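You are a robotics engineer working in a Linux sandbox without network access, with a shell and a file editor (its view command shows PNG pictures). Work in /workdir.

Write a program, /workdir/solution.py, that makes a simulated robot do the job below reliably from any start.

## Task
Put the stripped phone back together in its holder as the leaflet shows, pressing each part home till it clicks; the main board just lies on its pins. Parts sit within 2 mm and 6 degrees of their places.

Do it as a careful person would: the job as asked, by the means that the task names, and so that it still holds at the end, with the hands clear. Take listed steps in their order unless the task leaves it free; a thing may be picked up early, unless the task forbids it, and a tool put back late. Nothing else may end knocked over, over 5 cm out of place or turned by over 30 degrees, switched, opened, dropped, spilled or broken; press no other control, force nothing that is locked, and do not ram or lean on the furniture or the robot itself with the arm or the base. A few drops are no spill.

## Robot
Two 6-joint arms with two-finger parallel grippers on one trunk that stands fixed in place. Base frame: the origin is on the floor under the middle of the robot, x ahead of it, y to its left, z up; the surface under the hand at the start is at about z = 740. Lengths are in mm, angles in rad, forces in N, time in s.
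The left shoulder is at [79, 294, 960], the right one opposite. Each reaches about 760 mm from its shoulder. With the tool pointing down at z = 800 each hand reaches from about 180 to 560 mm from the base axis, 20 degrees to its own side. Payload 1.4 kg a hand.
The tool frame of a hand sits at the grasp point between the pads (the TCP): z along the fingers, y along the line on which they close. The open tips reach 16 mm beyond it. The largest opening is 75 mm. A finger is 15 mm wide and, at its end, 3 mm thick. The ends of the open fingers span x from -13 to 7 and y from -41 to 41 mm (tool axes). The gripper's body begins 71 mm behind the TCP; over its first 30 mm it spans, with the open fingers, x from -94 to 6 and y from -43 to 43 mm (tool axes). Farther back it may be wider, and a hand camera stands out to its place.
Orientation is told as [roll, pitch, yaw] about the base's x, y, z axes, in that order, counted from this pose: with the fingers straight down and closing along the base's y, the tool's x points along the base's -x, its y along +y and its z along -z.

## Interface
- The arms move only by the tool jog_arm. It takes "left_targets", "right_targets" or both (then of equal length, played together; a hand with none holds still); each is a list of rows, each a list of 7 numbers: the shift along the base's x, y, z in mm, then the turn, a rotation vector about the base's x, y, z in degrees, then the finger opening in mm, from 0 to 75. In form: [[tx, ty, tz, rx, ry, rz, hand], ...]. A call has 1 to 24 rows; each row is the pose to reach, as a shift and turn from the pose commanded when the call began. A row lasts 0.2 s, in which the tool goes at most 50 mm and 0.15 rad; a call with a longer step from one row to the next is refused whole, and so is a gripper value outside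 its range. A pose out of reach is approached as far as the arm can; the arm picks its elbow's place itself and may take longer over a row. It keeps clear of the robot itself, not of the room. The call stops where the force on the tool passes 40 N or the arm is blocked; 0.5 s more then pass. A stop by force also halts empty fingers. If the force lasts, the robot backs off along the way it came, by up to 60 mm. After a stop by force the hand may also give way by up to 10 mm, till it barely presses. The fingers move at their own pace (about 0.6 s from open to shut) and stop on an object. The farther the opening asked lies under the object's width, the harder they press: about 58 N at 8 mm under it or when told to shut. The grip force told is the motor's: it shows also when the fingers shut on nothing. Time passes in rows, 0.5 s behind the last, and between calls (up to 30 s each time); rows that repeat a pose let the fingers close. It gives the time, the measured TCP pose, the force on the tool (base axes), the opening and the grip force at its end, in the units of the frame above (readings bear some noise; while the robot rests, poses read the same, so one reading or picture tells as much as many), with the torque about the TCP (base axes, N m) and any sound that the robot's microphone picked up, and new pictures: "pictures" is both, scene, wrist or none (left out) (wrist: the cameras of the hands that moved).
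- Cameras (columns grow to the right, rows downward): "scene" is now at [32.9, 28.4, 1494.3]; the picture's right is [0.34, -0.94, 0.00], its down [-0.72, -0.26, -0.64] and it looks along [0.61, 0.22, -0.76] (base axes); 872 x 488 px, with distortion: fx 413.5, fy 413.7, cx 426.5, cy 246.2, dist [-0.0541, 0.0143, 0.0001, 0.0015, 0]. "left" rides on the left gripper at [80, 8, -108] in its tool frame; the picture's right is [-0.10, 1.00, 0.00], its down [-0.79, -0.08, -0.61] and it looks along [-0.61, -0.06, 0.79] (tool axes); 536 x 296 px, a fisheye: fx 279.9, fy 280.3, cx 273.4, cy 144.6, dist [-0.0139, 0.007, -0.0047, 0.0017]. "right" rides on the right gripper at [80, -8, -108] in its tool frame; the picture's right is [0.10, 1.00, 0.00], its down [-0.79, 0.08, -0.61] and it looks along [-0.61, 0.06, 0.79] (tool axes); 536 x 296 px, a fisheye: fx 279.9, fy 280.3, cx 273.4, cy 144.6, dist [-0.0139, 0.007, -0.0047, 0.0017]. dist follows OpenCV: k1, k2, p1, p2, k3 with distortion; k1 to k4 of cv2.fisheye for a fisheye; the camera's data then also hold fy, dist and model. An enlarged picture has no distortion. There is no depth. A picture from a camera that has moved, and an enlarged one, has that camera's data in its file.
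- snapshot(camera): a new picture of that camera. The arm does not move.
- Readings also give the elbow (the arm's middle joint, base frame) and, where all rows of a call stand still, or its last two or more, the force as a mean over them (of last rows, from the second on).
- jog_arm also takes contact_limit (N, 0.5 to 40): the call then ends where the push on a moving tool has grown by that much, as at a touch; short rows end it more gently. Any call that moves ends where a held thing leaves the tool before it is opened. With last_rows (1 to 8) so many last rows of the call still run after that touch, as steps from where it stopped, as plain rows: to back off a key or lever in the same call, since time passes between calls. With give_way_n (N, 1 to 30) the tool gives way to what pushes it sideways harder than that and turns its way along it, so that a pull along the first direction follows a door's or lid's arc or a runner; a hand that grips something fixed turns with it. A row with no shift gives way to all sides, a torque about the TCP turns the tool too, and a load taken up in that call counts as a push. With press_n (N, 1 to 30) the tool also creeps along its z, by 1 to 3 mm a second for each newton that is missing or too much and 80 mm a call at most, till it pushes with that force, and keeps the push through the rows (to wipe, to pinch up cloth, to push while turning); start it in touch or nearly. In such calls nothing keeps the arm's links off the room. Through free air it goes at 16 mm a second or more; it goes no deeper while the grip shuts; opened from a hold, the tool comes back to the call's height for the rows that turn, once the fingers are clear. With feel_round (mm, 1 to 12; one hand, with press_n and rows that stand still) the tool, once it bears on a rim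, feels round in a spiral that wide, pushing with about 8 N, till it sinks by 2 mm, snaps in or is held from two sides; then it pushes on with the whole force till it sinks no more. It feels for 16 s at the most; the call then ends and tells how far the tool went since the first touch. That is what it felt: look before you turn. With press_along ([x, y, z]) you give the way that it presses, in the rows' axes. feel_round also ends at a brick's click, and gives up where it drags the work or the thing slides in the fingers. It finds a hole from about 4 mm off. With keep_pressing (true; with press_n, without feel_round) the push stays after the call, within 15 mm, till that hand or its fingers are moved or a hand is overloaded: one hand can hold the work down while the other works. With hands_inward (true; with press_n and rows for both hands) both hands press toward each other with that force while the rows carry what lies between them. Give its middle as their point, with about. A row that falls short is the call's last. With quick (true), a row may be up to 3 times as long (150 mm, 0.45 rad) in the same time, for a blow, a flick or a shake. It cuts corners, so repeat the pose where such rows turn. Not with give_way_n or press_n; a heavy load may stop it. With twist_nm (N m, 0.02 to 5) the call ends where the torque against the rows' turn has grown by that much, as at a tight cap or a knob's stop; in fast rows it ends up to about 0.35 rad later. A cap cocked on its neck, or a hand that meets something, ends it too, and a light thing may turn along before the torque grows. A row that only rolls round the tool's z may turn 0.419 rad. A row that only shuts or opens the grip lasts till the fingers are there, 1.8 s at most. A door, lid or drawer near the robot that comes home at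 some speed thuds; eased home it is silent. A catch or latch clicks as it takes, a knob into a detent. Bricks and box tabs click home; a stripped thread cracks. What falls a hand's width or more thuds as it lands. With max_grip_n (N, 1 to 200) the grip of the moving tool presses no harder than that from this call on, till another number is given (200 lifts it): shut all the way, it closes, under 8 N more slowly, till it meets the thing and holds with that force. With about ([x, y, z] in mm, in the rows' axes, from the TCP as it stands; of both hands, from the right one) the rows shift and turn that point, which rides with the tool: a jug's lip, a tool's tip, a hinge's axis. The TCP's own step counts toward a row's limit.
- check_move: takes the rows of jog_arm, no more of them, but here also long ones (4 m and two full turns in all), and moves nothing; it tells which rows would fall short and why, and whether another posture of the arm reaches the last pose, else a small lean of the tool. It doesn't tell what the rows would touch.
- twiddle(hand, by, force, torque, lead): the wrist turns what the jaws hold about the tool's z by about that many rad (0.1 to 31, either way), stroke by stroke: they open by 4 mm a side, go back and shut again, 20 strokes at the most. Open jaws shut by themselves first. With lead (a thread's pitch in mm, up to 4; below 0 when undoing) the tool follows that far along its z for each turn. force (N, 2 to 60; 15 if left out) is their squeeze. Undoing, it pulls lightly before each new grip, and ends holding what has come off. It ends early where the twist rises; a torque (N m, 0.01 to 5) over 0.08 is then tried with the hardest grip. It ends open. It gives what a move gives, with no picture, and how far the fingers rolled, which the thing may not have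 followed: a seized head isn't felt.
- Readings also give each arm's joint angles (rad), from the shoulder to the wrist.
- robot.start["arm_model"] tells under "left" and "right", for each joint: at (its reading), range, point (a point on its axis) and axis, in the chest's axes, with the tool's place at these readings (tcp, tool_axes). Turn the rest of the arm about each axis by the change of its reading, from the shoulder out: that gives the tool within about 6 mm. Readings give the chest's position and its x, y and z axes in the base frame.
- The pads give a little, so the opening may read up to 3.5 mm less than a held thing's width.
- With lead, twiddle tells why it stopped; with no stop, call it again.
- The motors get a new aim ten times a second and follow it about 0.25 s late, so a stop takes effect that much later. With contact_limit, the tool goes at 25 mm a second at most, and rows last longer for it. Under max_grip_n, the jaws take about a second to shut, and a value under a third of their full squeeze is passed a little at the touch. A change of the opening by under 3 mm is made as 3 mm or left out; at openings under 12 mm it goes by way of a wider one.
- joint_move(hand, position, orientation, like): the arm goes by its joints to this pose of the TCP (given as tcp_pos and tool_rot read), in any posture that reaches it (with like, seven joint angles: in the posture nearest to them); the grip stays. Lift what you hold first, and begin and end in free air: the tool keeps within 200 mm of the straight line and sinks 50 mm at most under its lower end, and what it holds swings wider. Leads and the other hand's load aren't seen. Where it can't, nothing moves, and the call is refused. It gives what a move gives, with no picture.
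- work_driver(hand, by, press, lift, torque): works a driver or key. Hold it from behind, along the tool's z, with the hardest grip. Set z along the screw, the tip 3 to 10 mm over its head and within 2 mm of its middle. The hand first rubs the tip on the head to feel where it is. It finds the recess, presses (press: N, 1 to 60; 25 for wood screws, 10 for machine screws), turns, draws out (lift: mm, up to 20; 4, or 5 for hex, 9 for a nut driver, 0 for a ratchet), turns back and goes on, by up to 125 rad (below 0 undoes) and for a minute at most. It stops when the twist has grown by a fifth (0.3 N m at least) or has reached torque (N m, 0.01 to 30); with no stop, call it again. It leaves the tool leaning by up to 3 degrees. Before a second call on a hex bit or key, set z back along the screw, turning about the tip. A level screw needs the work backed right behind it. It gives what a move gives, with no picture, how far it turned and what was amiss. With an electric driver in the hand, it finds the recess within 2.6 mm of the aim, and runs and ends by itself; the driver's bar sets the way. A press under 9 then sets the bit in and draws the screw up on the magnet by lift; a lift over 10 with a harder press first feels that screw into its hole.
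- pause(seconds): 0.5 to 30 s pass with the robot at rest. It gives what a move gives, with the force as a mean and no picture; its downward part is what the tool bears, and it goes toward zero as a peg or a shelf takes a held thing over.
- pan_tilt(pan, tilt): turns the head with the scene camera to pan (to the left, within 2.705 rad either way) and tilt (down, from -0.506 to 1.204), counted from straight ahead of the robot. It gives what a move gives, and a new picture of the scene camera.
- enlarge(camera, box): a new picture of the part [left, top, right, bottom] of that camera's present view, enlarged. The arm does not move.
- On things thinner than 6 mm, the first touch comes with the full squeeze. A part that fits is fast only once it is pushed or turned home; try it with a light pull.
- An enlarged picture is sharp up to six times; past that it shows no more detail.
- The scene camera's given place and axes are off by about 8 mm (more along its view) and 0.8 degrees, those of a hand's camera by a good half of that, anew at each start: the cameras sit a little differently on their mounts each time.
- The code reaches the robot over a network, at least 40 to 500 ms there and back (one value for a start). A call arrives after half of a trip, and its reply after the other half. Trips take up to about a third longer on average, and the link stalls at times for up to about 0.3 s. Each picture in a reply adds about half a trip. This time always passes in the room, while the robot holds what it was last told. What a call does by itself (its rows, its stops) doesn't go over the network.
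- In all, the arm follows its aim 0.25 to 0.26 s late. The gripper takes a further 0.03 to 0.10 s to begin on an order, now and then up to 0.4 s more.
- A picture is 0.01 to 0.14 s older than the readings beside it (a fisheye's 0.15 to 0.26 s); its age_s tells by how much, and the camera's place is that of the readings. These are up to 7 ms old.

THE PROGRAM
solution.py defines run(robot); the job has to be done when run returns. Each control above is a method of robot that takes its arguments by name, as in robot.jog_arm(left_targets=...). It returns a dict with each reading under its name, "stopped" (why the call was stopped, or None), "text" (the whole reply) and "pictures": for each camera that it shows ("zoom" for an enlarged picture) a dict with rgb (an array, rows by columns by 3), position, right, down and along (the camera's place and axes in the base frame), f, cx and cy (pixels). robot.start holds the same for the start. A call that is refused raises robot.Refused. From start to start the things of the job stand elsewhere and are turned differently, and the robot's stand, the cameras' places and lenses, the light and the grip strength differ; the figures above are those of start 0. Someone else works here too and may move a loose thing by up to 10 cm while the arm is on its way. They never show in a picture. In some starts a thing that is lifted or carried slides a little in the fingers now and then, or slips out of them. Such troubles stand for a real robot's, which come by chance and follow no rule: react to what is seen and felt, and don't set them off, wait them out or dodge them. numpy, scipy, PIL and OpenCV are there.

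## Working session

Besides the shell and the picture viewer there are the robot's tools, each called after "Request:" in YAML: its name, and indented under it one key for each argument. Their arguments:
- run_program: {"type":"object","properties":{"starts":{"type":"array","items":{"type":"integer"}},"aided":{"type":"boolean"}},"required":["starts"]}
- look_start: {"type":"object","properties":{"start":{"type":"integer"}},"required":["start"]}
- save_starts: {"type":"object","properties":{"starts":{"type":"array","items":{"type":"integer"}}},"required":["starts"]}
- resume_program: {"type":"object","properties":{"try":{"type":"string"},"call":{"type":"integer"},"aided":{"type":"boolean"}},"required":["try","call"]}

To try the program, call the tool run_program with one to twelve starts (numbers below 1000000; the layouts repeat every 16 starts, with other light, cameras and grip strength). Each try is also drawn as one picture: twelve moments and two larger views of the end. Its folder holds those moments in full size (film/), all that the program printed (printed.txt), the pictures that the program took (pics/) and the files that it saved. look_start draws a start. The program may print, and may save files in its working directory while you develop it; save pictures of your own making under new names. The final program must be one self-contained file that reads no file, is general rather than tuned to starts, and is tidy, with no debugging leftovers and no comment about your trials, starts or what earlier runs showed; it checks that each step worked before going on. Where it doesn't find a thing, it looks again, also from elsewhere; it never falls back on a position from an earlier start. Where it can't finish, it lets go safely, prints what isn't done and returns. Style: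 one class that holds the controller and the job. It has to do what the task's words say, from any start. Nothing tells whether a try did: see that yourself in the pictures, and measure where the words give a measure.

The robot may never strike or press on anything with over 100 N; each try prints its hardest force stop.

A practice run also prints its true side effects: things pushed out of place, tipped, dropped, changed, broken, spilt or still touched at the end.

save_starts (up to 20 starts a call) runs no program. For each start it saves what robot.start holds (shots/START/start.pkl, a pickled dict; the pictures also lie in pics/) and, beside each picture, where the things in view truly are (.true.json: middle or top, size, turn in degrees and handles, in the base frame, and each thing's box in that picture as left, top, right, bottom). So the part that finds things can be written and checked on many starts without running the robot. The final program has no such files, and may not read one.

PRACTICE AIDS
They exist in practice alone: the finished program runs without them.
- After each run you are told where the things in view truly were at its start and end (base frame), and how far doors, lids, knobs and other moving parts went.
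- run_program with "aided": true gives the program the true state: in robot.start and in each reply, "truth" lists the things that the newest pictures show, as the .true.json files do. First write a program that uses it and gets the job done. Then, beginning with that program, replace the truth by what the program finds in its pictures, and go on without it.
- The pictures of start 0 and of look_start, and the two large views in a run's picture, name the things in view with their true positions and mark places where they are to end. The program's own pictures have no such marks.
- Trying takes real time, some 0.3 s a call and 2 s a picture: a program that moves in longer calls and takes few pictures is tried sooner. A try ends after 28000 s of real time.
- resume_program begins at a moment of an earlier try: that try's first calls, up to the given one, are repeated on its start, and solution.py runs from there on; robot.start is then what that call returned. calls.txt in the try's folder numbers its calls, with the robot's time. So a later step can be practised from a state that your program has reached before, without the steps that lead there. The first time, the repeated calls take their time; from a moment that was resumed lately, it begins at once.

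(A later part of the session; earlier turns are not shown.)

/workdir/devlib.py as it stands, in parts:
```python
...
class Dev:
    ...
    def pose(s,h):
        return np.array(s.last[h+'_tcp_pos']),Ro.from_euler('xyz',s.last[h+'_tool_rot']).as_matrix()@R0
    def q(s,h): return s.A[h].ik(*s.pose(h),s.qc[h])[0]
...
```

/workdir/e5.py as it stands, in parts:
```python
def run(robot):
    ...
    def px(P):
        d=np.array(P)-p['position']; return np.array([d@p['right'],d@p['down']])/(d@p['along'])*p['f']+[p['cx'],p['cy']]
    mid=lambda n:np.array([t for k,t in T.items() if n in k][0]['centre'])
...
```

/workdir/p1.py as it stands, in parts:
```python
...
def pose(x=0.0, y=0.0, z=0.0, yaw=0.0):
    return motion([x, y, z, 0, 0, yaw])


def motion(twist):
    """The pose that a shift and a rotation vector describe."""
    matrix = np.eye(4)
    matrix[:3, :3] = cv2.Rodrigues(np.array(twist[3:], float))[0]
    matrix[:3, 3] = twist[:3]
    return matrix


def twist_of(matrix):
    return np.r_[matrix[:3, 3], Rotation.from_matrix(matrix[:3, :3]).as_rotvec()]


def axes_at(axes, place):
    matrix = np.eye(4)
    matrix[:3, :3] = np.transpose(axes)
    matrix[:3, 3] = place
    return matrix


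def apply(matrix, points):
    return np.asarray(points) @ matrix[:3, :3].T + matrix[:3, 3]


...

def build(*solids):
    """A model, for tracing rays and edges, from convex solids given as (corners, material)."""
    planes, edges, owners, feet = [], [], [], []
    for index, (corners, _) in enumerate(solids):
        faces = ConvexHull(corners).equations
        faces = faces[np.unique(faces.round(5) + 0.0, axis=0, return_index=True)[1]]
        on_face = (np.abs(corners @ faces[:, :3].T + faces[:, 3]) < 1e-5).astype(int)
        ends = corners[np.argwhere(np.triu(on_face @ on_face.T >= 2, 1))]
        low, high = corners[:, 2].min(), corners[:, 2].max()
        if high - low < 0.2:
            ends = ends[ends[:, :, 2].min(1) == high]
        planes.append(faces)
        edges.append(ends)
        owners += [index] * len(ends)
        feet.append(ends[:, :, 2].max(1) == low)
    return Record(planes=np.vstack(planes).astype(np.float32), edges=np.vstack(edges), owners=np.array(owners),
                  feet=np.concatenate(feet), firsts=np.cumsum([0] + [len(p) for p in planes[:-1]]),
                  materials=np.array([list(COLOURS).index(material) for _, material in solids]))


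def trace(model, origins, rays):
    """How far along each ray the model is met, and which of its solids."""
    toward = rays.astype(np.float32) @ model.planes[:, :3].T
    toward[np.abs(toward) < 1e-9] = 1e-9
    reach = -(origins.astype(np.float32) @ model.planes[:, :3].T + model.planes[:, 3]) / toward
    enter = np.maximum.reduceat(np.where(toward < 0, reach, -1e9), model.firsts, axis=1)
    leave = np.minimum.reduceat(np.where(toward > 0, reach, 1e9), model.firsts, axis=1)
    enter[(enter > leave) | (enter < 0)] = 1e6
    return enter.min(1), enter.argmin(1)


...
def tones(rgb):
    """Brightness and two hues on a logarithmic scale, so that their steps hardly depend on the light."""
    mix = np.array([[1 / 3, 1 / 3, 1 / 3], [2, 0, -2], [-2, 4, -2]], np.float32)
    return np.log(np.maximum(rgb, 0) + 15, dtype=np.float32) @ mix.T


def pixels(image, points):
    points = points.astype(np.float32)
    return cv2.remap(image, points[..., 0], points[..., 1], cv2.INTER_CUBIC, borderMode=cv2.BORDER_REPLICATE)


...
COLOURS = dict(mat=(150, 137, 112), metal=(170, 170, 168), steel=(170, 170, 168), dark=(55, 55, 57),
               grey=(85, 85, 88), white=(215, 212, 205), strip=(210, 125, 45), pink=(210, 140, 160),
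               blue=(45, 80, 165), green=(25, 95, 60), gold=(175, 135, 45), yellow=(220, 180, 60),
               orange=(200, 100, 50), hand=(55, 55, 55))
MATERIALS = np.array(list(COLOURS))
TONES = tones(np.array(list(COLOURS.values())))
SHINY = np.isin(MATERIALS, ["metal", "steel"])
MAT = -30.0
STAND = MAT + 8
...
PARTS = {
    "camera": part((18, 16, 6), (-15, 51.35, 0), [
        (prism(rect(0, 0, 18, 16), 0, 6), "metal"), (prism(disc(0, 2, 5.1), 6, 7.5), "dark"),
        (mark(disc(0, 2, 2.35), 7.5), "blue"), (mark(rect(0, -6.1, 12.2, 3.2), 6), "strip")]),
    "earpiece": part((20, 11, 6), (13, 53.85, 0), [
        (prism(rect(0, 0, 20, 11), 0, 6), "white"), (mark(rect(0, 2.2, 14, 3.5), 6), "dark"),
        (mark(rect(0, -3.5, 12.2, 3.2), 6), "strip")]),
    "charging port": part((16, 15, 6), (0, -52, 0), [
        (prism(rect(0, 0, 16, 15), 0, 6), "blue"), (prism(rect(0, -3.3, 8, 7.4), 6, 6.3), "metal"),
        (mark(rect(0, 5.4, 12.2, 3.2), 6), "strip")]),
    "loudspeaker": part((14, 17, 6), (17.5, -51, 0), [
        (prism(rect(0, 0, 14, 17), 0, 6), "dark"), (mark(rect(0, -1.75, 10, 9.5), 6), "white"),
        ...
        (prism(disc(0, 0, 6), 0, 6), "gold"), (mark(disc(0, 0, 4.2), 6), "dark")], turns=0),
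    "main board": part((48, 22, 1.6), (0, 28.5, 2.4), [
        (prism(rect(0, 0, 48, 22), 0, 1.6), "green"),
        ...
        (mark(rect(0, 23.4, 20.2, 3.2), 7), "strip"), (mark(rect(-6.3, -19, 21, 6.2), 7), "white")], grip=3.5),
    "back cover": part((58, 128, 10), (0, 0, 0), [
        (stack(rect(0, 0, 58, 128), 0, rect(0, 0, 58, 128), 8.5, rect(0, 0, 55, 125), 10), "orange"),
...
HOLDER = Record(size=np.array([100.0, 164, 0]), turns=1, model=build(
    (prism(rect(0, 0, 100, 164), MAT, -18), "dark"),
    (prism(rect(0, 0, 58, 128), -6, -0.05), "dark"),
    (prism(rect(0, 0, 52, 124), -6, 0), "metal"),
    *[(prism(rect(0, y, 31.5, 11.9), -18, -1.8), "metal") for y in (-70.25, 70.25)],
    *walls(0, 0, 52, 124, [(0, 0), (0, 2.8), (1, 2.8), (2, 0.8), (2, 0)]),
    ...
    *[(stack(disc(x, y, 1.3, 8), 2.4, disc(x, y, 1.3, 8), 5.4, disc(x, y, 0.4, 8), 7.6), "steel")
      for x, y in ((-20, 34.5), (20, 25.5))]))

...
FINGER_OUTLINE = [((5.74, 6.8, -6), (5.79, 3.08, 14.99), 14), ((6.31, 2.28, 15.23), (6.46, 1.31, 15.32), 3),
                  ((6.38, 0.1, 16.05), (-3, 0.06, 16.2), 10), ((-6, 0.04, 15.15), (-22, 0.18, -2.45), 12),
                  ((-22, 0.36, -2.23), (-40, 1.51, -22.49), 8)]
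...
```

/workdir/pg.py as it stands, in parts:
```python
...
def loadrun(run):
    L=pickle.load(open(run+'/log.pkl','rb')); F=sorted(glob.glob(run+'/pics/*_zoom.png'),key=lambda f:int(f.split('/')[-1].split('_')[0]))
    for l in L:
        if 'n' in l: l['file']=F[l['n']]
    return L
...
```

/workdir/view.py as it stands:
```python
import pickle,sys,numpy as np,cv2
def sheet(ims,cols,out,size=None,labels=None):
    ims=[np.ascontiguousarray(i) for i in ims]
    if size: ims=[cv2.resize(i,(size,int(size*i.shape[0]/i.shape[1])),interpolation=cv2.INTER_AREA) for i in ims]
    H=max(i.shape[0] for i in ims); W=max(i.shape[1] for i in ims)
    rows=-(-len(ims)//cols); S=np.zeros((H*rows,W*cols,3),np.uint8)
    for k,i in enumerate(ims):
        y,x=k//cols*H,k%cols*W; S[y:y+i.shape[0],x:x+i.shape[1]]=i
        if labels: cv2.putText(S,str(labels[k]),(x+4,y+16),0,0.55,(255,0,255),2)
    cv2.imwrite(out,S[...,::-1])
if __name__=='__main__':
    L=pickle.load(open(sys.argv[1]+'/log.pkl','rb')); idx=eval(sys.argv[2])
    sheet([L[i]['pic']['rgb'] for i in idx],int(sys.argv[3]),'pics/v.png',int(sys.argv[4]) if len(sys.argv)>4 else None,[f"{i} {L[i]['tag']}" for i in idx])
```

View /workdir/pics/v.png

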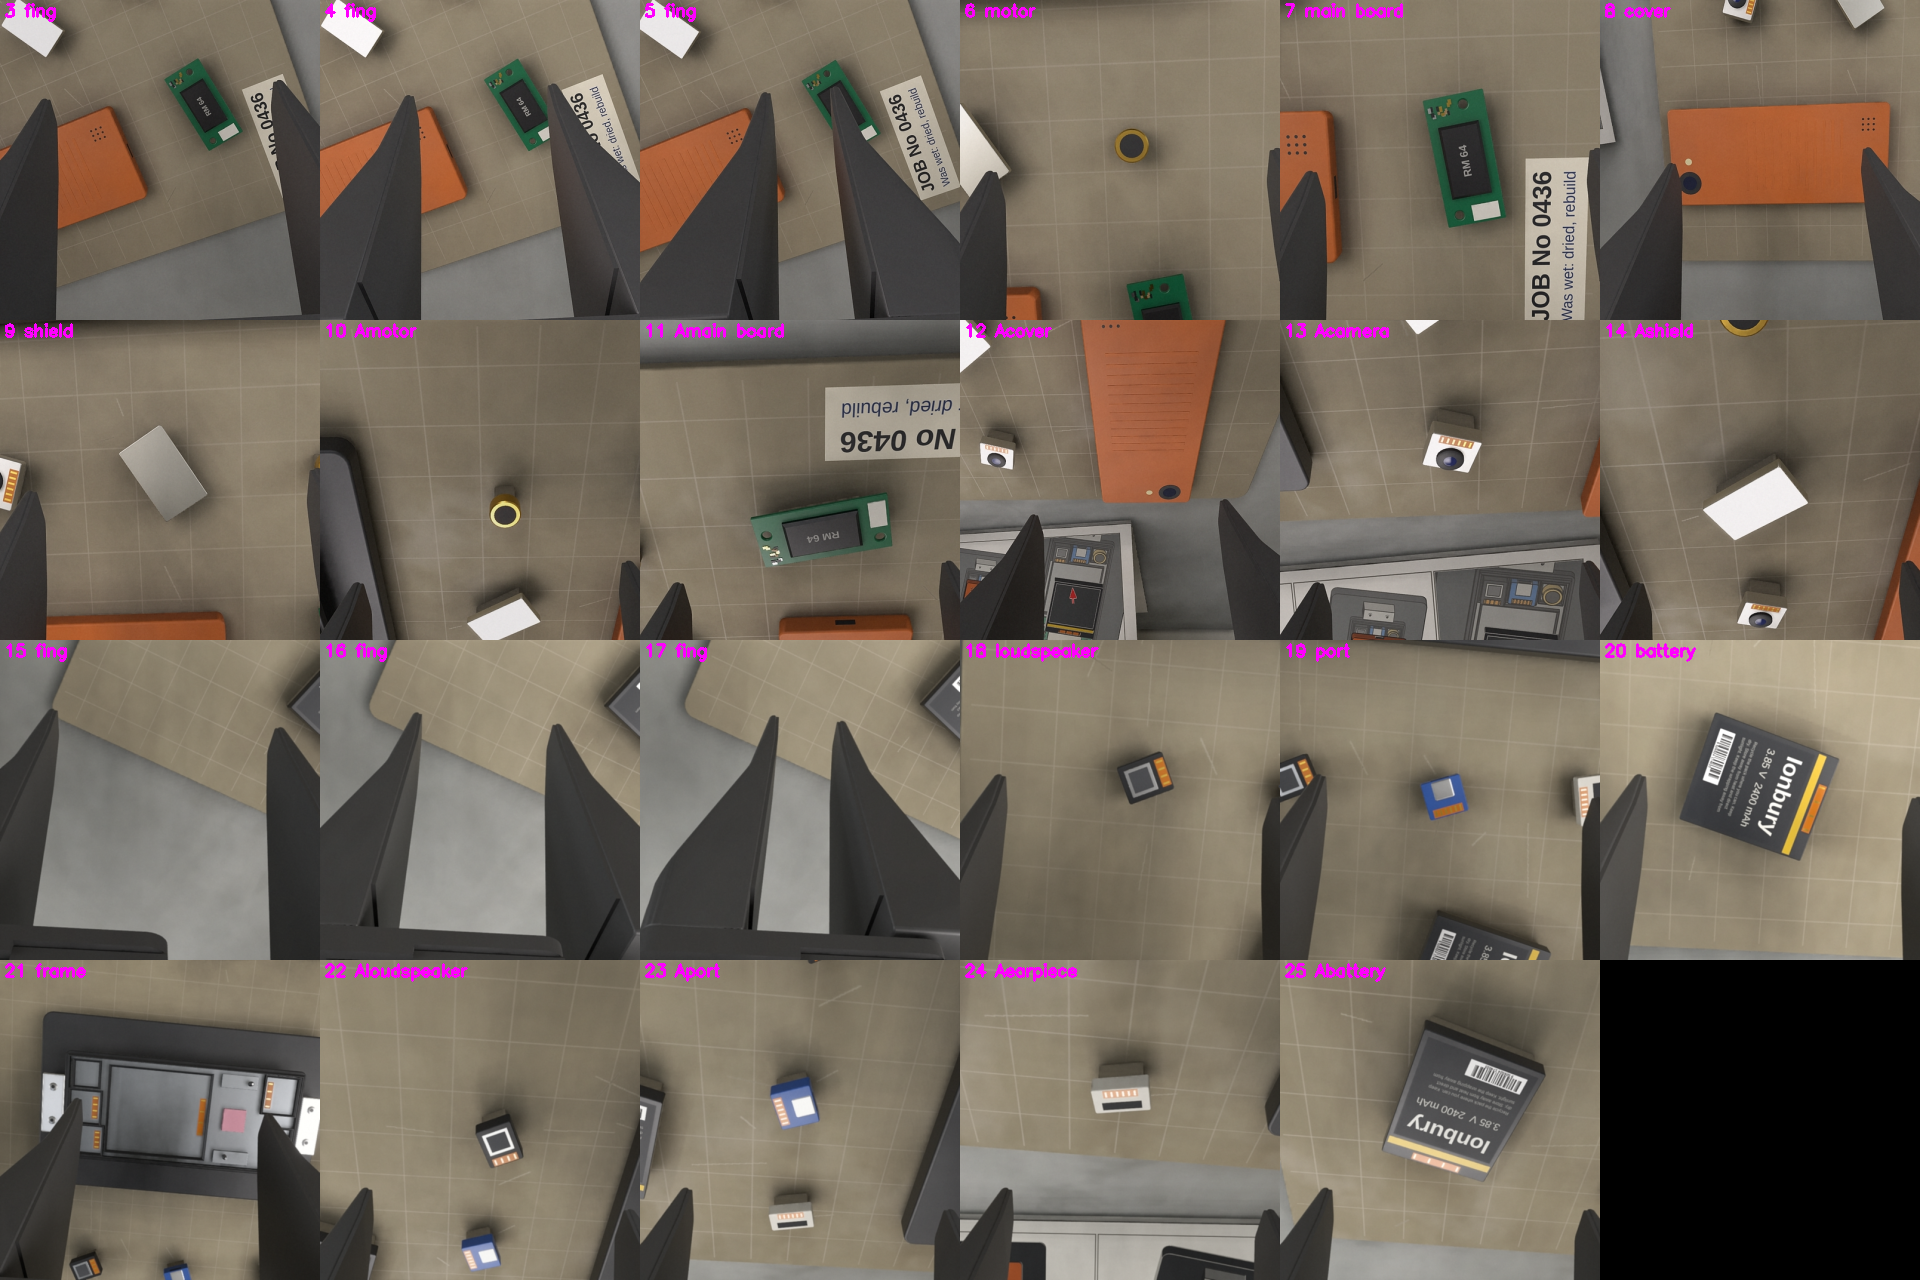

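```bash
cd /workdir && python3 - <<'E'
s=open('p1.py').read()
s=s.replace('''def build(*solids):
    """A model, for tracing rays and edges, from convex solids given as (corners, material)."""''','''def build(*solids, shade=0.6):
    """A model, for tracing rays and edges, from convex solids given as (corners, material).
    shade: how much darker its sides look than its top."""''')
s=s.replace('''materials=np.array([list(COLOURS).index(material) for _, material in solids]))''','''materials=np.array([list(COLOURS).index(material) for _, material in solids]), shade=shade)''')
s=s.replace('''"""How far along each ray the model is met, and which of its solids."""''','''"""How far along each ray the model is met, which of its solids, and how level the face is there."""''')
s=s.replace('''    return enter.min(1), enter.argmin(1)
''','''    depth = enter.min(1)
    return depth, enter.argmin(1), model.planes[np.abs(reach - depth[:, None]).argmin(1), 2]
''')
s=s.replace('''for x, y in ((-20, 34.5), (20, 25.5))]))''','''for x, y in ((-20, 34.5), (20, 25.5))], shade=0))''')
open('p1.py','w').write(s)
E
cat > p2.py <<'E'


# ------------------------------------------------------------------------------------------ vision

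def view_of(picture):
    """An enlarged picture as a pinhole view."""
    return Record(rgb=cv2.GaussianBlur(picture["rgb"].astype(np.float32), (0, 0), 0.8), f=picture["f"],
                  centre=np.array([picture["cx"], picture["cy"]]), size=np.array(picture["rgb"].shape[1::-1]),
                  given=camera_of(picture))


def camera_of(picture):
    return axes_at([picture["right"], picture["down"], picture["along"]], picture["position"])


def project(view, points):
    return points[..., :2] / np.maximum(points[..., 2:], 5) * view.f + view.centre


def inside(view, spots, margin=5):
    return ((spots > margin) & (spots < view.size - margin)).all(-1)


def render(scene, rays):
    """What the camera's rays meet among (model, pose) pairs: its depth, pair, solid, material and tone."""
    met = Record(depth=np.full(len(rays), 1e6), pair=np.full(len(rays), -1), solid=np.zeros(len(rays), int),
                 material=np.zeros(len(rays), int), shade=np.zeros(len(rays)))
    for index, (model, place) in enumerate(scene):
        back = inv(place)
        depth, solid, level = trace(model, back[None, :3, 3], rays @ back[:3, :3].T)
        near = depth < met.depth
        met.depth[near], met.pair[near], met.solid[near] = depth[near], index, solid[near]
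        met.material[near], met.shade[near] = model.materials[solid[near]], model.shade * (1 - level[near])
    met.tone = TONES[met.material] - np.outer(met.shade, [1, 0, 0])
    return met


def samples_of(view, place, edges, counts):
    """Points on edges that are in the picture, with their spots and normals there and how a twist moves them."""
    edge = np.repeat(np.arange(len(counts)), counts)
    share = (np.arange(len(edge)) - (np.cumsum(counts) - counts)[edge] + 0.5) / counts[edge]
    along = edges[edge, 1] - edges[edge, 0]
    points = edges[edge, 0] + along * share[:, None]
    seen = apply(place, points)
    spots = project(view, seen)
    normals = (project(view, apply(place, points + 1e-3 * along)) - spots)[:, ::-1] * [-1, 1]
    normals /= norm(normals, axis=1, keepdims=True) + 1e-12
    scale = view.f / seen[:, 2]
    pull = np.c_[normals, -(normals * seen[:, :2]).sum(1) / seen[:, 2]] @ place[:3, :3] * scale[:, None]
    samples = Record(edge=edge, points=points, depth=seen[:, 2], spots=spots, normals=normals, scale=scale,
                     slopes=np.c_[pull, np.cross(points, pull)])
    return only(samples, inside(view, spots) & (seen[:, 2] > 30))


def only(record, kept):
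    return Record(**{key: value[kept] for key, value in vars(record).items()})


def outline(view, model, place, others=()):
    """Samples of the model's edges that show, each with the step in tone that is expected across it."""
    ends = project(view, apply(place, model.edges))
    counts = np.clip(norm(ends[:, 1] - ends[:, 0], axis=1) / 8 + 0.7, 0, 80).astype(int)
    samples = samples_of(view, place, model.edges, counts)
    sides = [render([(model, place), *others],
                    np.c_[(samples.spots + way * samples.normals - view.centre) / view.f, np.ones(len(samples.edge))])
             for way in (-0.4, 0.4)]
    own = [(side.pair == 0) & (side.solid == model.owners[samples.edge]) & (np.abs(side.depth - samples.depth) < 0.8)
           for side in sides]
    hidden = [(side.depth < samples.depth - 0.8) | (MATERIALS[side.material] == "hand") for side in sides]
    samples.step = sides[1].tone - sides[0].tone
    samples.unsure = (SHINY[sides[0].material] | SHINY[sides[1].material]) & (np.abs(samples.step[:, 0]) < 0.7)
    toward = inv(place)[:3, 3] - samples.points
    shaded = (model.feet[samples.edge] & (np.abs(sides[0].depth - sides[1].depth) < 0.6)
              & (toward[:, 2] < 0.9 * norm(toward, axis=1)))
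    return only(samples, (own[0] | own[1]) & ~hidden[0] & ~hidden[1] & ~shaded & (norm(samples.step, axis=1) > 0.2))


def finger_outline(view, opening, place):
    """Samples of the outlines of both fingers, for the tool at that place."""
    edges = np.array([stretch[:2] for stretch in FINGER_OUTLINE]) + [0, opening / 2, 0]
    samples = samples_of(view, place, np.vstack([edges, edges[:, ::-1] * [1, -1, 1]]),
                         np.array([stretch[2] for stretch in FINGER_OUTLINE] * 2))
    samples.step = np.tile([1.0, 0, 0], (len(samples.edge), 1))
    samples.unsure = np.zeros(len(samples.edge), bool)
    return samples


def profiles(view, samples, reach):
    """Across each sample: the offsets, the picture's slope there, and how well that is the expected step."""
    offsets = np.arange(-reach - 1, reach + 1.1)
    lines = samples.spots[:, None] + offsets[:, None] * samples.normals[:, None]
    aside = samples.normals[:, None, ::-1] * [1, -1]
    colours = sum(pixels(view.rgb, lines + way * aside) for way in (-2, 0, 2)) / 3
    tone = tones(colours)
    change = tone[:, 2:] - tone[:, :-2]
    way = samples.step * ~np.outer(samples.unsure, [True, False, False])
    free = 0.5 * samples.unsure
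    match = (change @ way[..., None])[..., 0] + np.abs(change[..., 0]) * free[:, None]
    return offsets[1:-1], colours[:, 2:] - colours[:, :-2], match / np.hypot(norm(way, axis=1), free)[:, None]


def sweep(view, samples, spread, reach):
    """The twist within that spread that lays the samples best on edges, sought two directions at a time."""
    offsets, _, match = profiles(view, samples, reach)
    match = np.clip(match, 0, 0.15) + 0.1 * np.clip(match, 0, 1)
    match = cv2.GaussianBlur(match, (2 * (reach // 4) + 1, 1), reach / 12 + 0.3)
    root = np.linalg.cholesky(spread)
    _, sizes, ways = np.linalg.svd(samples.slopes @ root, full_matrices=False)
    ways = ways @ root.T * np.minimum(3, 0.7 * reach * np.sqrt(len(match)) / (sizes + 1e-9))[:, None]
    grid = np.mgrid[-1:1:25j, -1:1:25j].reshape(2, -1).T
    best = np.zeros(6)
    for pair, span in (([0, 1], 1), ([2, 3], 1), ([0, 1], 0.3), ([4, 5], 1), ([2, 3], 0.3)):
        twists = best + span * grid @ ways[pair]
        index = np.clip(np.rint(twists @ samples.slopes.T - offsets[0]).astype(int), 0, len(offsets) - 1)
        score = match[np.arange(len(match)), index].mean(1)
        best = twists[np.argmax(score * (1 - 0.01 * ((twists @ inv(spread)) * twists).sum(1)))]
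    return best


def edge_offsets(view, samples, reach):
    """Where the edge near each sample lies, and whether there is one."""
    offsets, slope, match = profiles(view, samples, reach + 1)
    rows = np.arange(len(match))
    peak = (match * np.exp(-0.5 * (offsets / reach) ** 2))[:, 1:-1].argmax(1) + 1
    found = match[rows, peak] > 0.04
    height = (slope @ slope[rows, peak][..., None])[..., 0]
    for _ in range(2):
        peak = np.clip(peak + height[rows[:, None], peak[:, None] + [-1, 0, 1]].argmax(1) - 1, 1, len(offsets) - 2)
    before, top, after = (height[rows, peak + k] for k in (-1, 0, 1))
    found &= (top >= before) & (top >= after)
    return offsets[peak] + 0.5 * (before - after) / np.minimum(before - 2 * top + after, -1e-9), found


def fit(view, sampler, guess, spread):
    """Fit the edges that the sampler gives for a pose to the picture, near a guess with that covariance.
    Gives the pose, its covariance, the picture's own information on it, and the share of the edges that agree."""
    result = Record(place=guess, spread=spread, information=np.zeros((6, 6)), share=0.0, count=0)
    samples = sampler(guess)
    if len(samples.edge) < 12:
        return result
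    reach = min(60, 3 * np.sqrt(np.mean((samples.slopes @ spread) * samples.slopes) * 6))
    place, narrowing = guess, 1.0
    while reach * narrowing > 5 and len(samples.edge) >= 12:
        place = place @ motion(sweep(view, samples, spread * narrowing ** 2, int(reach * narrowing) + 2))
        samples = sampler(place)
        narrowing *= 0.4
    prior = np.diag(np.r_[np.zeros(6), 4.0])
    prior[:6, :6] = inv(spread)
    for reach in (5, 3, 3):
        if len(samples.edge) < 12:
            return result
        offsets, found = edge_offsets(view, samples, reach)
        matrix = np.c_[samples.slopes, -np.tanh(3 * samples.step[:, 0]) * ~samples.unsure]
        start = np.r_[twist_of(inv(place) @ guess), 0]
        noise = 0.25 + np.bincount(samples.edge)[samples.edge] * ((0.04 * samples.scale) ** 2 + 0.02)
        change = np.zeros(7)
        for width in (1, 0.6, 0.4, 0.3, 0.3, 0.3):
            weights = found / (1 + ((offsets - matrix @ change) / (width * reach)) ** 2) ** 2 / noise
            information = matrix.T * weights @ matrix
            change = solve(information + prior, matrix.T @ (weights * offsets) + prior @ start)
        place = place @ motion(change[:6])
        agree = found & (np.abs(offsets - matrix @ change) < 1.2)
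        samples = sampler(place) if reach > 3 else moved(samples, change[:6])
    spread = inv(information + prior)[:6, :6]
    return Record(place=place, spread=spread, information=inv(spread) - prior[:6, :6], share=agree.mean(), count=len(agree))


def moved(samples, twist):
    samples.spots = samples.spots + samples.normals * (samples.slopes @ twist)[:, None]
    return samples


def search(view, item, middle, span, count=3):
    """The likeliest poses of an item that lies on the level of a pose, within a span of it: the picture is
    laid flat on the item's top and matched with a drawing of the item, turned all ways."""
    cell = min(item.size[:2].mean() / 20, 2.5)
    half = int(norm(item.size[:2]) / 2 / cell + 7)
    level = middle @ pose(z=item.size[2])

    def grid(nx, ny):
        y, x = np.mgrid[-ny:ny + 1, -nx:nx + 1] * cell
        return apply(level, np.dstack([x, y, 0 * x]))

    steps = (np.array(span) / cell).astype(int)
    spots = project(view, grid(*steps + half))
    blur = 0.35 * cell * view.f / level[2, 3]
    flat = cv2.GaussianBlur(tones(pixels(cv2.GaussianBlur(view.rgb, (0, 0), blur), spots)), (0, 0), 0.6)
    slope = np.array(np.gradient(flat, axis=(0, 1))) * inside(view, spots, 2)[..., None]
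    slope /= np.sqrt((slope ** 2).sum((0, 3), keepdims=True) + 0.05 ** 2)
    feature = -(np.gradient(slope[0], axis=0) + np.gradient(slope[1], axis=1)).astype(np.float32)
    rays = grid(half, half).reshape(-1, 3)
    best = np.zeros(2 * steps[::-1] + 1, np.float32)
    angles = np.zeros_like(best)
    for angle in np.arange(0, 2 * np.pi / item.turns, np.pi / 24) if item.turns else [0]:
        met = render([(item.model, middle @ pose(yaw=angle))], rays)
        for gleam in (0.4, -0.5) if SHINY[item.model.materials[0]] else (0,):
            drawing = met.tone - TONES[0] + np.outer(SHINY[met.material], [gleam, 0, 0])
            drawing = cv2.GaussianBlur(drawing.reshape(2 * half + 1, -1, 3).astype(np.float32), (0, 0), 0.7)
            weight = np.sqrt((np.array(np.gradient(drawing, axis=(0, 1))) ** 2).sum((0, 3))).sum()
            score = cv2.matchTemplate(feature, drawing, cv2.TM_CCORR) / weight
            angles[score > best] = angle
            best = np.maximum(best, score)
    found = []
    for _ in range(count):
        _, score, _, (x, y) = cv2.minMaxLoc(best)
        found.append((score, middle @ pose(*(np.array([x, y]) - steps) * cell, 0, angles[y, x])))
        cv2.circle(best, (x, y), 8, 0, -1)
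    return found
E
cat > vt.py <<'E'
exec(open('p1.py').read()+open('p2.py').read())
import pickle,sys,time,json,glob
from view import sheet
np.set_printoptions(precision=2,suppress=True,linewidth=200)
def loadrun(run):
    L=pickle.load(open(run+'/log.pkl','rb')); F=sorted(glob.glob(run+'/pics/*_zoom.png'),key=lambda f:int(f.split('/')[-1].split('_')[0]))
    for l in L:
        if 'n' in l: l['file']=F[l['n']]
    return [l for l in L if 'n' in l]
def loadpic(f):
    p={k:(np.array(v) if isinstance(v,list) else v) for k,v in json.load(open(f[:-4]+'.json')).items()}; p['rgb']=cv2.imread(f)[...,::-1].copy(); return p
def overlay(v,Ss,scale=1.0,g=0.7):
    a=cv2.resize((255*(v.rgb.clip(0,255)/255.)**g).astype(np.uint8),None,fx=scale,fy=scale,interpolation=cv2.INTER_CUBIC)
    for S in Ss:
        if not len(S.spots): continue
        o,f=edge_offsets(v,S,3)
        for u,ok in zip(S.spots,f&(np.abs(o)<1.3)): cv2.circle(a,tuple(np.round(((u+.5)*scale-.5)*16).astype(int)),14,(0,255,0) if ok else (255,0,0),-1,cv2.LINE_AA,4)
    return a
def sd(*v): return np.diag(np.square(v))
def toolT(st,h):
    T=np.eye(4); T[:3,:3]=Rotation.from_euler('xyz',st[h+'_tool_rot']).as_matrix()@np.diag([-1.,1,-1]); T[:3,3]=st[h+'_tcp_pos']; return T
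TF=pose(530,-25,776,-np.pi/2)
TR={'main board':(464,155,-80,754),'shield':(535,80,-58,754),'camera':(595,80,-108,754),'earpiece':(600,-130,-78,754),'charging port':(540,-133,-160,754),'loudspeaker':(480,-130,-65,754),'motor':(475,80,-90,754),'battery':(560,-210,-106,754),'back cover':(578,165,-90,746)}
def TP(n): x,y,a,z=TR[n]; return pose(x,y,z,np.radians(a))
E
cat > vt1.py <<'E'
from vt import *
ims=[]
for s in range(5):
    L=loadrun(f'runs/009_start{s}'); v=view_of(loadpic(L[0]['file'])); t=time.time()
    C=search(v,HOLDER,inv(v.given)@pose(500,0,772),(200,300))
    R=[fit(v,lambda T:outline(v,HOLDER.model,T),c,sd(3,3,12,.015,.015,.06)) for _,c in C]
    print(s,[(round(c[0],2),round(r.share,2)) for c,r in zip(C,R)],time.time()-t)
    H=R[0].place; print(twist_of(inv(TF)@v.given@H),np.sqrt(np.diag(R[0].spread)))
    Ss=[outline(v,HOLDER.model,H)]
    for n,it in PARTS.items():
        t=time.time(); z=MAT if n=='back cover' else STAND
        C=search(v,it,H@pose(z=z),(270,140)); t1=time.time()
        R=[fit(v,lambda T:outline(v,it.model,T),c,sd(1,1,.3,.003,.003,.06)) for _,c in C]
        e=twist_of(inv(inv(TF)@TP(n))@inv(H)@R[0].place)
        print(f'   {n:14s}',[(round(c[0],2),float(round(r.share,2))) for c,r in zip(C,R)],e[:2],np.degrees(e[5]).round(1),round(t1-t,1),round(time.time()-t1,2))
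        Ss.append(outline(v,it.model,R[0].place))
    ims.append(overlay(v,Ss))
sheet(ims,2,'pics/v.png')
E
python3 vt1.py
```

```text
0 [(0.67, np.float64(0.85)), (0.27, np.float64(0.42)), (0.26, np.float64(0.21))] 3.692302942276001
[ 5.19 10.6  11.7   0.02  0.   -0.03] [0.05 0.73 1.04 0.   0.   0.  ]
   camera         [(0.74, 0.84), (0.41, 0.26), (0.41, 0.47)] [-0.25 -0.07] 0.1 5.4 0.03
   earpiece       [(0.68, 0.96), (0.54, 0.5), (0.51, 0.44)] [-0.12 -1.01] 0.9 4.0 0.01
   charging port  [(0.77, 0.85), (0.41, 0.28), (0.4, 0.47)] [ 0.95 -0.21] -1.9 2.6 0.01
   loudspeaker    [(0.63, 0.76), (0.47, 0.5), (0.38, 0.5)] [-0.09 -0.72] -0.6 3.4 0.02
   motor          [(0.69, 1.0), (0.29, 0.0), (0.29, 0.0)] [-0.48  0.06] 0.0 0.3 0.01
   main board     [(0.82, 0.88), (0.34, 0.35), (0.3, 0.47)] [-0.72  0.29] -0.3 1.1 0.02
   shield         [(0.76, 0.77), (0.53, 0.43), (0.53, 0.39)] [-0.32  0.31] -0.4 1.6 0.02
   battery        [(0.76, 0.85), (0.4, 0.27), (0.4, 0.32)] [ 0.36 -1.22] -0.2 0.9 0.04
   back cover     [(0.94, 1.0), (0.52, 0.38), (0.5, 0.45)] [-0.58  0.86] -0.0 0.8 0.05
1 [(0.77, np.float64(0.78)), (0.29, np.float64(0.59)), (0.29, np.float64(0.45))] 4.403846263885498
[ 3.77  8.66 -1.25  0.01 -0.   -0.  ] [0.07 0.96 1.38 0.   0.01 0.  ]
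   camera         [(0.68, 0.88), (0.46, 0.31), (0.44, 0.82)] [ 0.25 -0.11] 1.1 4.0 0.01
   earpiece       [(0.71, 1.0), (0.5, 0.48), (0.49, 0.4)] [ 0.16 -0.13] 1.5 2.9 0.02
   charging port  [(0.72, 0.87), (0.41, 0.55), (0.41, 0.35)] [ 0.28 -0.09] 1.1 2.9 0.02
   loudspeaker    [(0.63, 0.7), (0.5, 0.48), (0.4, 0.39)] [ 0.   -0.37] -1.9 2.4 0.01
   motor          [(0.62, 0.0), (0.31, 0.0), (0.3, 0.0)] [ 0.6 -2. ] 0.0 0.2 0.0
   main board     [(0.79, 0.88), (0.32, 0.35), (0.28, 0.49)] [ 0.19 -0.06] 0.2 0.6 0.01
   shield         [(0.79, 0.75), (0.53, 0.5), (0.53, 0.75)] [ 0.18 -0.15] -0.1 1.2 0.01
   battery        [(0.8, 0.8), (0.42, 0.39), (0.4, 0.33)] [ 0.08 -0.33] -0.1 0.4 0.01
   back cover     [(0.93, 1.0), (0.55, 0.46), (0.5, 0.52)] [0.26 0.6 ] 0.1 0.5 0.02
2 [(0.84, np.float64(0.88)), (0.33, np.float64(0.84)), (0.33, np.float64(0.38))] 3.0309600830078125
[-0.57 -4.07  4.45  0.    0.    0.  ] [0.07 0.86 1.25 0.   0.   0.  ]
   camera         [(0.77, 0.71), (0.54, 0.73), (0.51, 0.82)] [-0.17 -0.77] 1.8 3.1 0.01
   earpiece       [(0.83, 1.0), (0.53, 0.5), (0.53, 0.48)] [ 0.38 -0.55] 1.2 2.1 0.02
   charging port  [(0.83, 0.91), (0.46, 0.5), (0.4, 0.55)] [0.78 0.28] 1.1 2.6 0.02
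   loudspeaker    [(0.79, 0.74), (0.59, 0.61), (0.44, 0.43)] [ 0.45 -0.79] -2.0 2.5 0.01
   motor          [(0.76, 0.0), (0.34, 0.0), (0.31, 0.0)] [-0.  -1.4] 0.0 0.2 0.01
   main board     [(0.82, 0.91), (0.32, 0.35), (0.28, 0.49)] [-0.78 -0.38] -0.4 0.7 0.01
   shield         [(0.64, 0.76), (0.57, 0.83), (0.56, 0.72)] [-0.55 -0.35] -0.5 2.1 0.03
   battery        [(0.83, 0.89), (0.43, 0.37), (0.4, 0.32)] [ 0.88 -0.38] -0.2 0.6 0.01
   back cover     [(0.95, 0.98), (0.54, 0.43), (0.5, 0.48)] [-0.48  0.14] -0.1 1.0 0.06
3 [(0.74, np.float64(0.81)), (0.32, np.float64(0.28)), (0.31, np.float64(0.38))] 5.797423839569092
[ 2.26 -4.11 13.39  0.01 -0.01 -0.  ] [0.07 0.93 1.34 0.   0.01 0.  ]
   camera         [(0.7, 0.84), (0.46, 0.33), (0.45, 0.82)] [-0.46 -0.11] 0.8 6.5 0.03
   earpiece       [(0.73, 0.96), (0.52, 0.38), (0.5, 0.36)] [ 0.17 -0.85] 1.4 2.7 0.01
   charging port  [(0.73, 0.83), (0.43, 0.5), (0.41, 0.35)] [0.83 0.1 ] 1.0 2.3 0.01
   loudspeaker    [(0.64, 0.74), (0.48, 0.61), (0.41, 0.43)] [ 0.16 -1.03] -1.2 3.5 0.03
   motor          [(0.65, 0.0), (0.32, 0.0), (0.31, 0.0)] [ 0.  -1.4] 0.0 0.2 0.0
   main board     [(0.78, 0.84), (0.32, 0.4), (0.28, 0.49)] [-1.18  0.27] -0.0 0.6 0.01
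   shield         [(0.81, 0.76), (0.53, 0.44), (0.53, 0.67)] [-0.49  0.39] -0.6 1.2 0.01
   battery        [(0.83, 0.89), (0.42, 0.24), (0.41, 0.35)] [ 0.79 -0.94] -0.1 0.5 0.01
   back cover     [(0.94, 1.0), (0.53, 0.43), (0.5, 0.5)] [-0.9   0.85] -0.0 0.6 0.02
4 [(0.79, np.float64(0.83)), (0.29, np.float64(0.82)), (0.29, np.float64(0.32))] 3.662961006164551
[-0.27 -2.34 -0.64  0.   -0.01  0.01] [0.04 0.66 0.95 0.   0.   0.  ]
   camera         [(0.76, 0.79), (0.45, 0.84), (0.43, 0.39)] [ 0.02 -0.35] 0.3 4.2 0.01
   earpiece       [(0.74, 1.0), (0.53, 0.28), (0.52, 0.47)] [-0.04 -0.49] 0.6 2.2 0.01
   charging port  [(0.75, 0.89), (0.43, 0.28), (0.41, 0.48)] [ 0.54 -0.14] 0.7 2.8 0.02
   loudspeaker    [(0.65, 0.7), (0.48, 0.51), (0.38, 0.43)] [-0.02 -0.44] -0.9 2.9 0.02
   motor          [(0.67, 1.0), (0.33, 0.33), (0.32, 0.42)] [-0.31 -0.19] -0.0 0.3 0.01
   main board     [(0.83, 0.92), (0.35, 0.35), (0.3, 0.4)] [-0.28 -0.14] 0.1 0.6 0.02
   shield         [(0.79, 0.77), (0.55, 0.44), (0.55, 0.43)] [-0.19 -0.11] -0.3 1.7 0.01
   battery        [(0.83, 0.78), (0.41, 0.28), (0.4, 0.29)] [ 0.29 -0.61] -0.1 0.7 0.04
   back cover     [(0.93, 0.98), (0.54, 0.36), (0.49, 0.44)] [-0.3   0.27] 0.0 1.0 0.06
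```

View /workdir/pics/v.png

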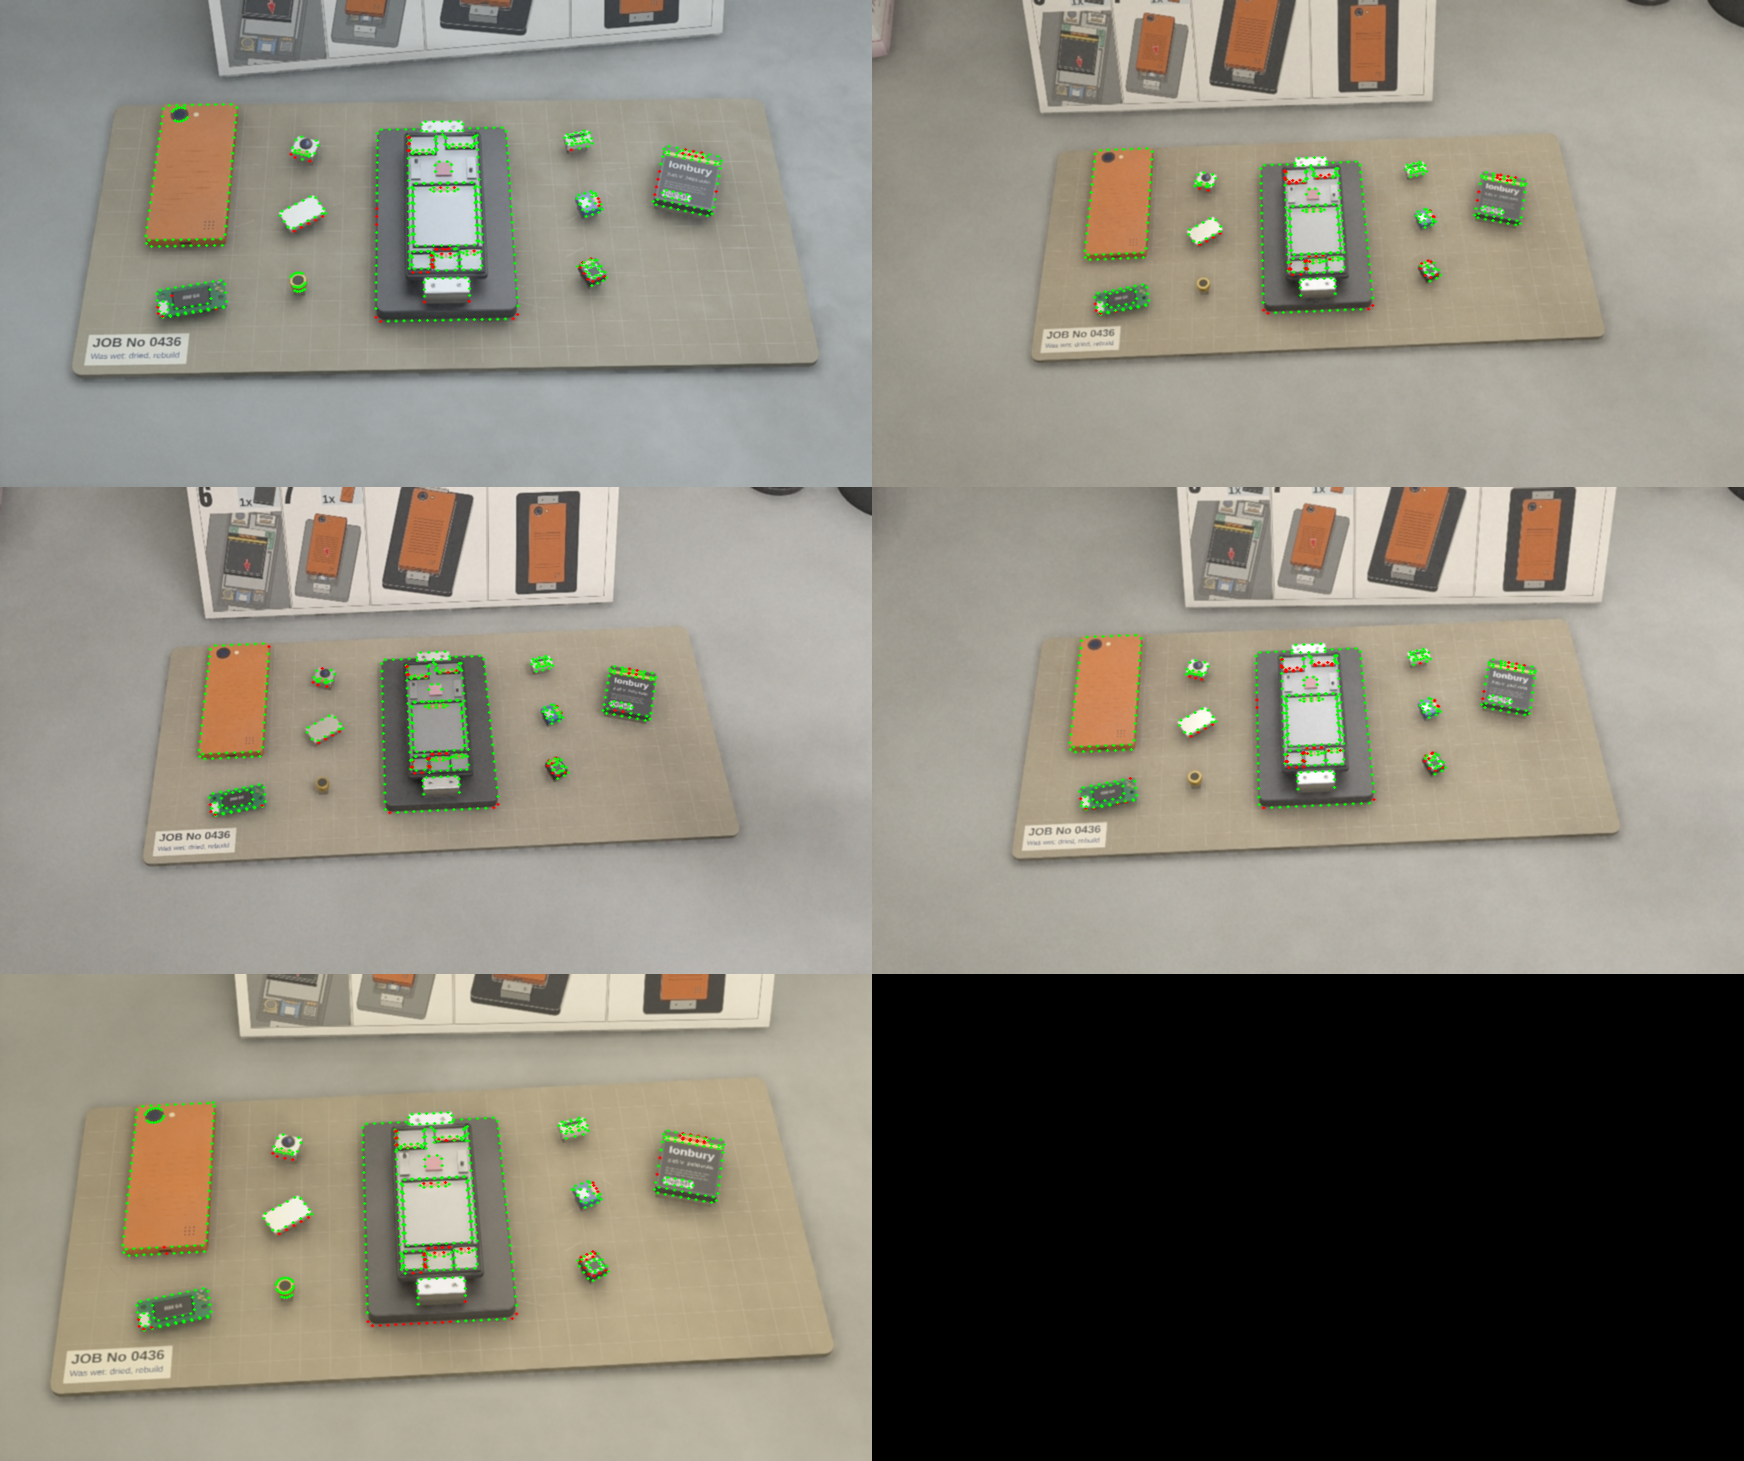

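```bash
cd /workdir && sed -i 's|axis=1) / 8 + 0.7, 0, 80)|axis=1) / 8 + 0.82, 0, 80)|' p2.py && cat > vt2.py <<'E'
from vt import *
ims=[]; MOUNT={}
for s in range(5):
    L=loadrun(f'runs/009_start{s}')
    for i in (3,4,5,15,16,17):
        l=L[i]; h=l['cam']; v=view_of(loadpic(l['file'])); T=inv(v.given)@toolT(l['state'],h); op=l['state'][h+'_opening']; t=time.time()
        # mount errors: shift of the camera, turn about the camera
        C=sd(4,4,5,.008,.008,.008); A=slopes(lambda x:twist_of(inv(T)@motion(x)@T),6)[1]
        r=fit(v,lambda T:finger_outline(v,op,T),T,A@C@A.T)
        print(s,i,h,round(op,1),round(r.share,2),r.count,twist_of(r.place@inv(T))*[1,1,1,1e3,1e3,1e3],'tip',apply(r.place,[0,0,16])-apply(T,[0,0,16]),np.sqrt(np.diag(r.spread))[:3],round(time.time()-t,2))
        if i in(4,16): MOUNT[s,h]=inv(r.place)
        if i in(3,17): ims.append(overlay(v,[finger_outline(v,op,r.place)],.7))
pickle.dump(MOUNT,open('mount.pkl','wb'))
sheet(ims,5,'pics/v.png')
E
python3 vt2.py
```

```text
0 3 left 75.0 0.98 94 [ 3.37  6.18 -0.93 -2.33 -0.13  3.58] tip [ 3.4   6.52 -0.9 ] [0.05 0.09 0.18] 0.07
0 4 left 44.9 0.91 94 [ 3.75  6.35 -1.05 -2.42 -1.6   2.78] tip [ 3.55  6.7  -1.02] [0.09 0.06 0.25] 0.03
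0 5 left 19.9 0.83 94 [ 2.35  5.84  0.83 -4.4   6.07  1.73] tip [3.26 6.48 0.88] [0.24 0.05 0.54] 0.04
0 15 right 75.0 1.0 94 [ 5.38  1.69  2.76  3.62  1.71 -0.75] tip [5.62 1.16 2.72] [0.06 0.09 0.2 ] 0.04
0 16 right 44.9 1.0 94 [ 5.28  1.66  2.38  1.78  2.55 -1.36] tip [5.64 1.39 2.36] [0.09 0.06 0.27] 0.03
0 17 right 19.9 1.0 94 [ 4.93  0.81  2.57 -2.09  5.64 -1.36] tip [5.74 1.11 2.6 ] [0.2  0.05 0.47] 0.03
1 3 left 75.2 0.57 94 [0.74 2.82 1.24 0.77 0.28 3.79] tip [0.83 2.71 1.23] [0.16 0.12 0.37] 0.03
1 4 left 44.8 0.94 94 [-1.66  3.13 -6.26 -4.21  3.42  3.41] tip [-1.11  3.75 -6.21] [0.09 0.06 0.25] 0.03
1 5 left 20.0 0.68 94 [-1.47  2.87 -5.08 -4.68  2.13  4.62] tip [-1.1   3.56 -5.02] [0.4  0.14 0.85] 0.03
1 15 right 75.2 1.0 94 [ 6.55 -0.72  2.93 -3.54 -0.88 -9.16] tip [ 6.31 -0.19  2.97] [0.06 0.09 0.21] 0.04
1 16 right 44.8 1.0 94 [ 6.57 -0.48  2.1  -2.52 -0.41 -9.58] tip [ 6.4  -0.1   2.13] [0.09 0.06 0.27] 0.03
1 17 right 20.0 0.98 94 [ 5.95 -0.86  3.24 -4.57  4.53 -8.59] tip [ 6.52 -0.18  3.3 ] [0.21 0.05 0.49] 0.03
2 3 left 75.0 1.0 91 [-1.67  1.51 -0.22 -3.74 -0.28 -6.75] tip [-1.8   2.07 -0.17] [0.06 0.1  0.19] 0.03
2 4 left 44.9 0.95 94 [-1.39  1.39 -0.36 -4.94 -1.83 -7.81] tip [-1.76  2.12 -0.3 ] [0.09 0.06 0.26] 0.03
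2 5 left 19.9 0.79 94 [-1.52  1.56 -0.18 -2.77 -1.14 -6.31] tip [-1.77  1.97 -0.15] [0.26 0.07 0.57] 0.04
2 15 right 75.0 0.54 92 [-0.38  0.13 -1.33 -1.66  2.81 -1.09] tip [ 0.01  0.37 -1.31] [0.15 0.14 0.36] 0.04
2 16 right 44.9 1.0 94 [ 1.96  1.08 -8.63 -2.2  -0.14  2.87] tip [ 1.97  1.4  -8.61] [0.08 0.06 0.24] 0.03
2 17 right 19.9 1.0 94 [ 1.93  1.08 -8.69 -2.18  0.46  3.18] tip [ 2.03  1.4  -8.67] [0.17 0.04 0.41] 0.03
3 3 left 75.0 0.98 94 [ 0.63  1.01  1.26 -4.26 -3.43  7.01] tip [0.21 1.63 1.32] [0.05 0.09 0.19] 0.03
3 4 left 45.0 0.96 94 [ 1.07  0.88  1.35 -4.36 -4.09  6.79] tip [0.55 1.52 1.4 ] [0.09 0.06 0.27] 0.05
3 5 left 20.1 0.86 94 [-0.38  0.83  3.63 -1.31  4.23  5.22] tip [0.31 1.02 3.65] [0.23 0.05 0.52] 0.04
3 15 right 75.0 1.0 94 [ 1.25 -2.69 13.06  0.85 -7.75  3.68] tip [ 0.17 -2.81 13.04] [0.06 0.09 0.21] 0.03
3 16 right 45.0 1.0 94 [ 1.26 -2.27 13.41  1.63 -7.94  4.49] tip [ 0.17 -2.51 13.39] [0.1  0.06 0.29] 0.03
3 17 right 20.1 1.0 94 [ 1.28 -2.31 14.23  1.71 -9.05  3.5 ] tip [ 0.01 -2.56 14.21] [0.21 0.05 0.5 ] 0.04
4 3 left 74.9 1.0 94 [ 4.51  1.82  2.28 -1.6   0.68 -2.87] tip [4.58 2.06 2.3 ] [0.05 0.09 0.19] 0.03
4 4 left 45.1 1.0 94 [ 4.72  1.79  2.93 -1.86 -0.2  -2.29] tip [4.66 2.06 2.95] [0.09 0.06 0.26] 0.04
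4 5 left 19.9 0.85 94 [ 4.24  1.61  3.55 -1.84  5.11 -2.71] tip [4.95 1.88 3.57] [0.23 0.05 0.54] 0.03
4 15 right 74.9 0.98 93 [-1.44 -3.68  3.39 -2.62 -0.64 -2.62] tip [-1.56 -3.3   3.42] [0.05 0.1  0.2 ] 0.04
4 16 right 45.1 1.0 94 [-1.69 -3.59  3.86 -0.72  0.42 -2.78] tip [-1.66 -3.49  3.87] [0.09 0.06 0.28] 0.03
4 17 right 19.9 1.0 94 [-1.56 -3.67  3.09  0.3   0.91 -3.29] tip [-1.46 -3.71  3.09] [0.19 0.04 0.48] 0.03
```

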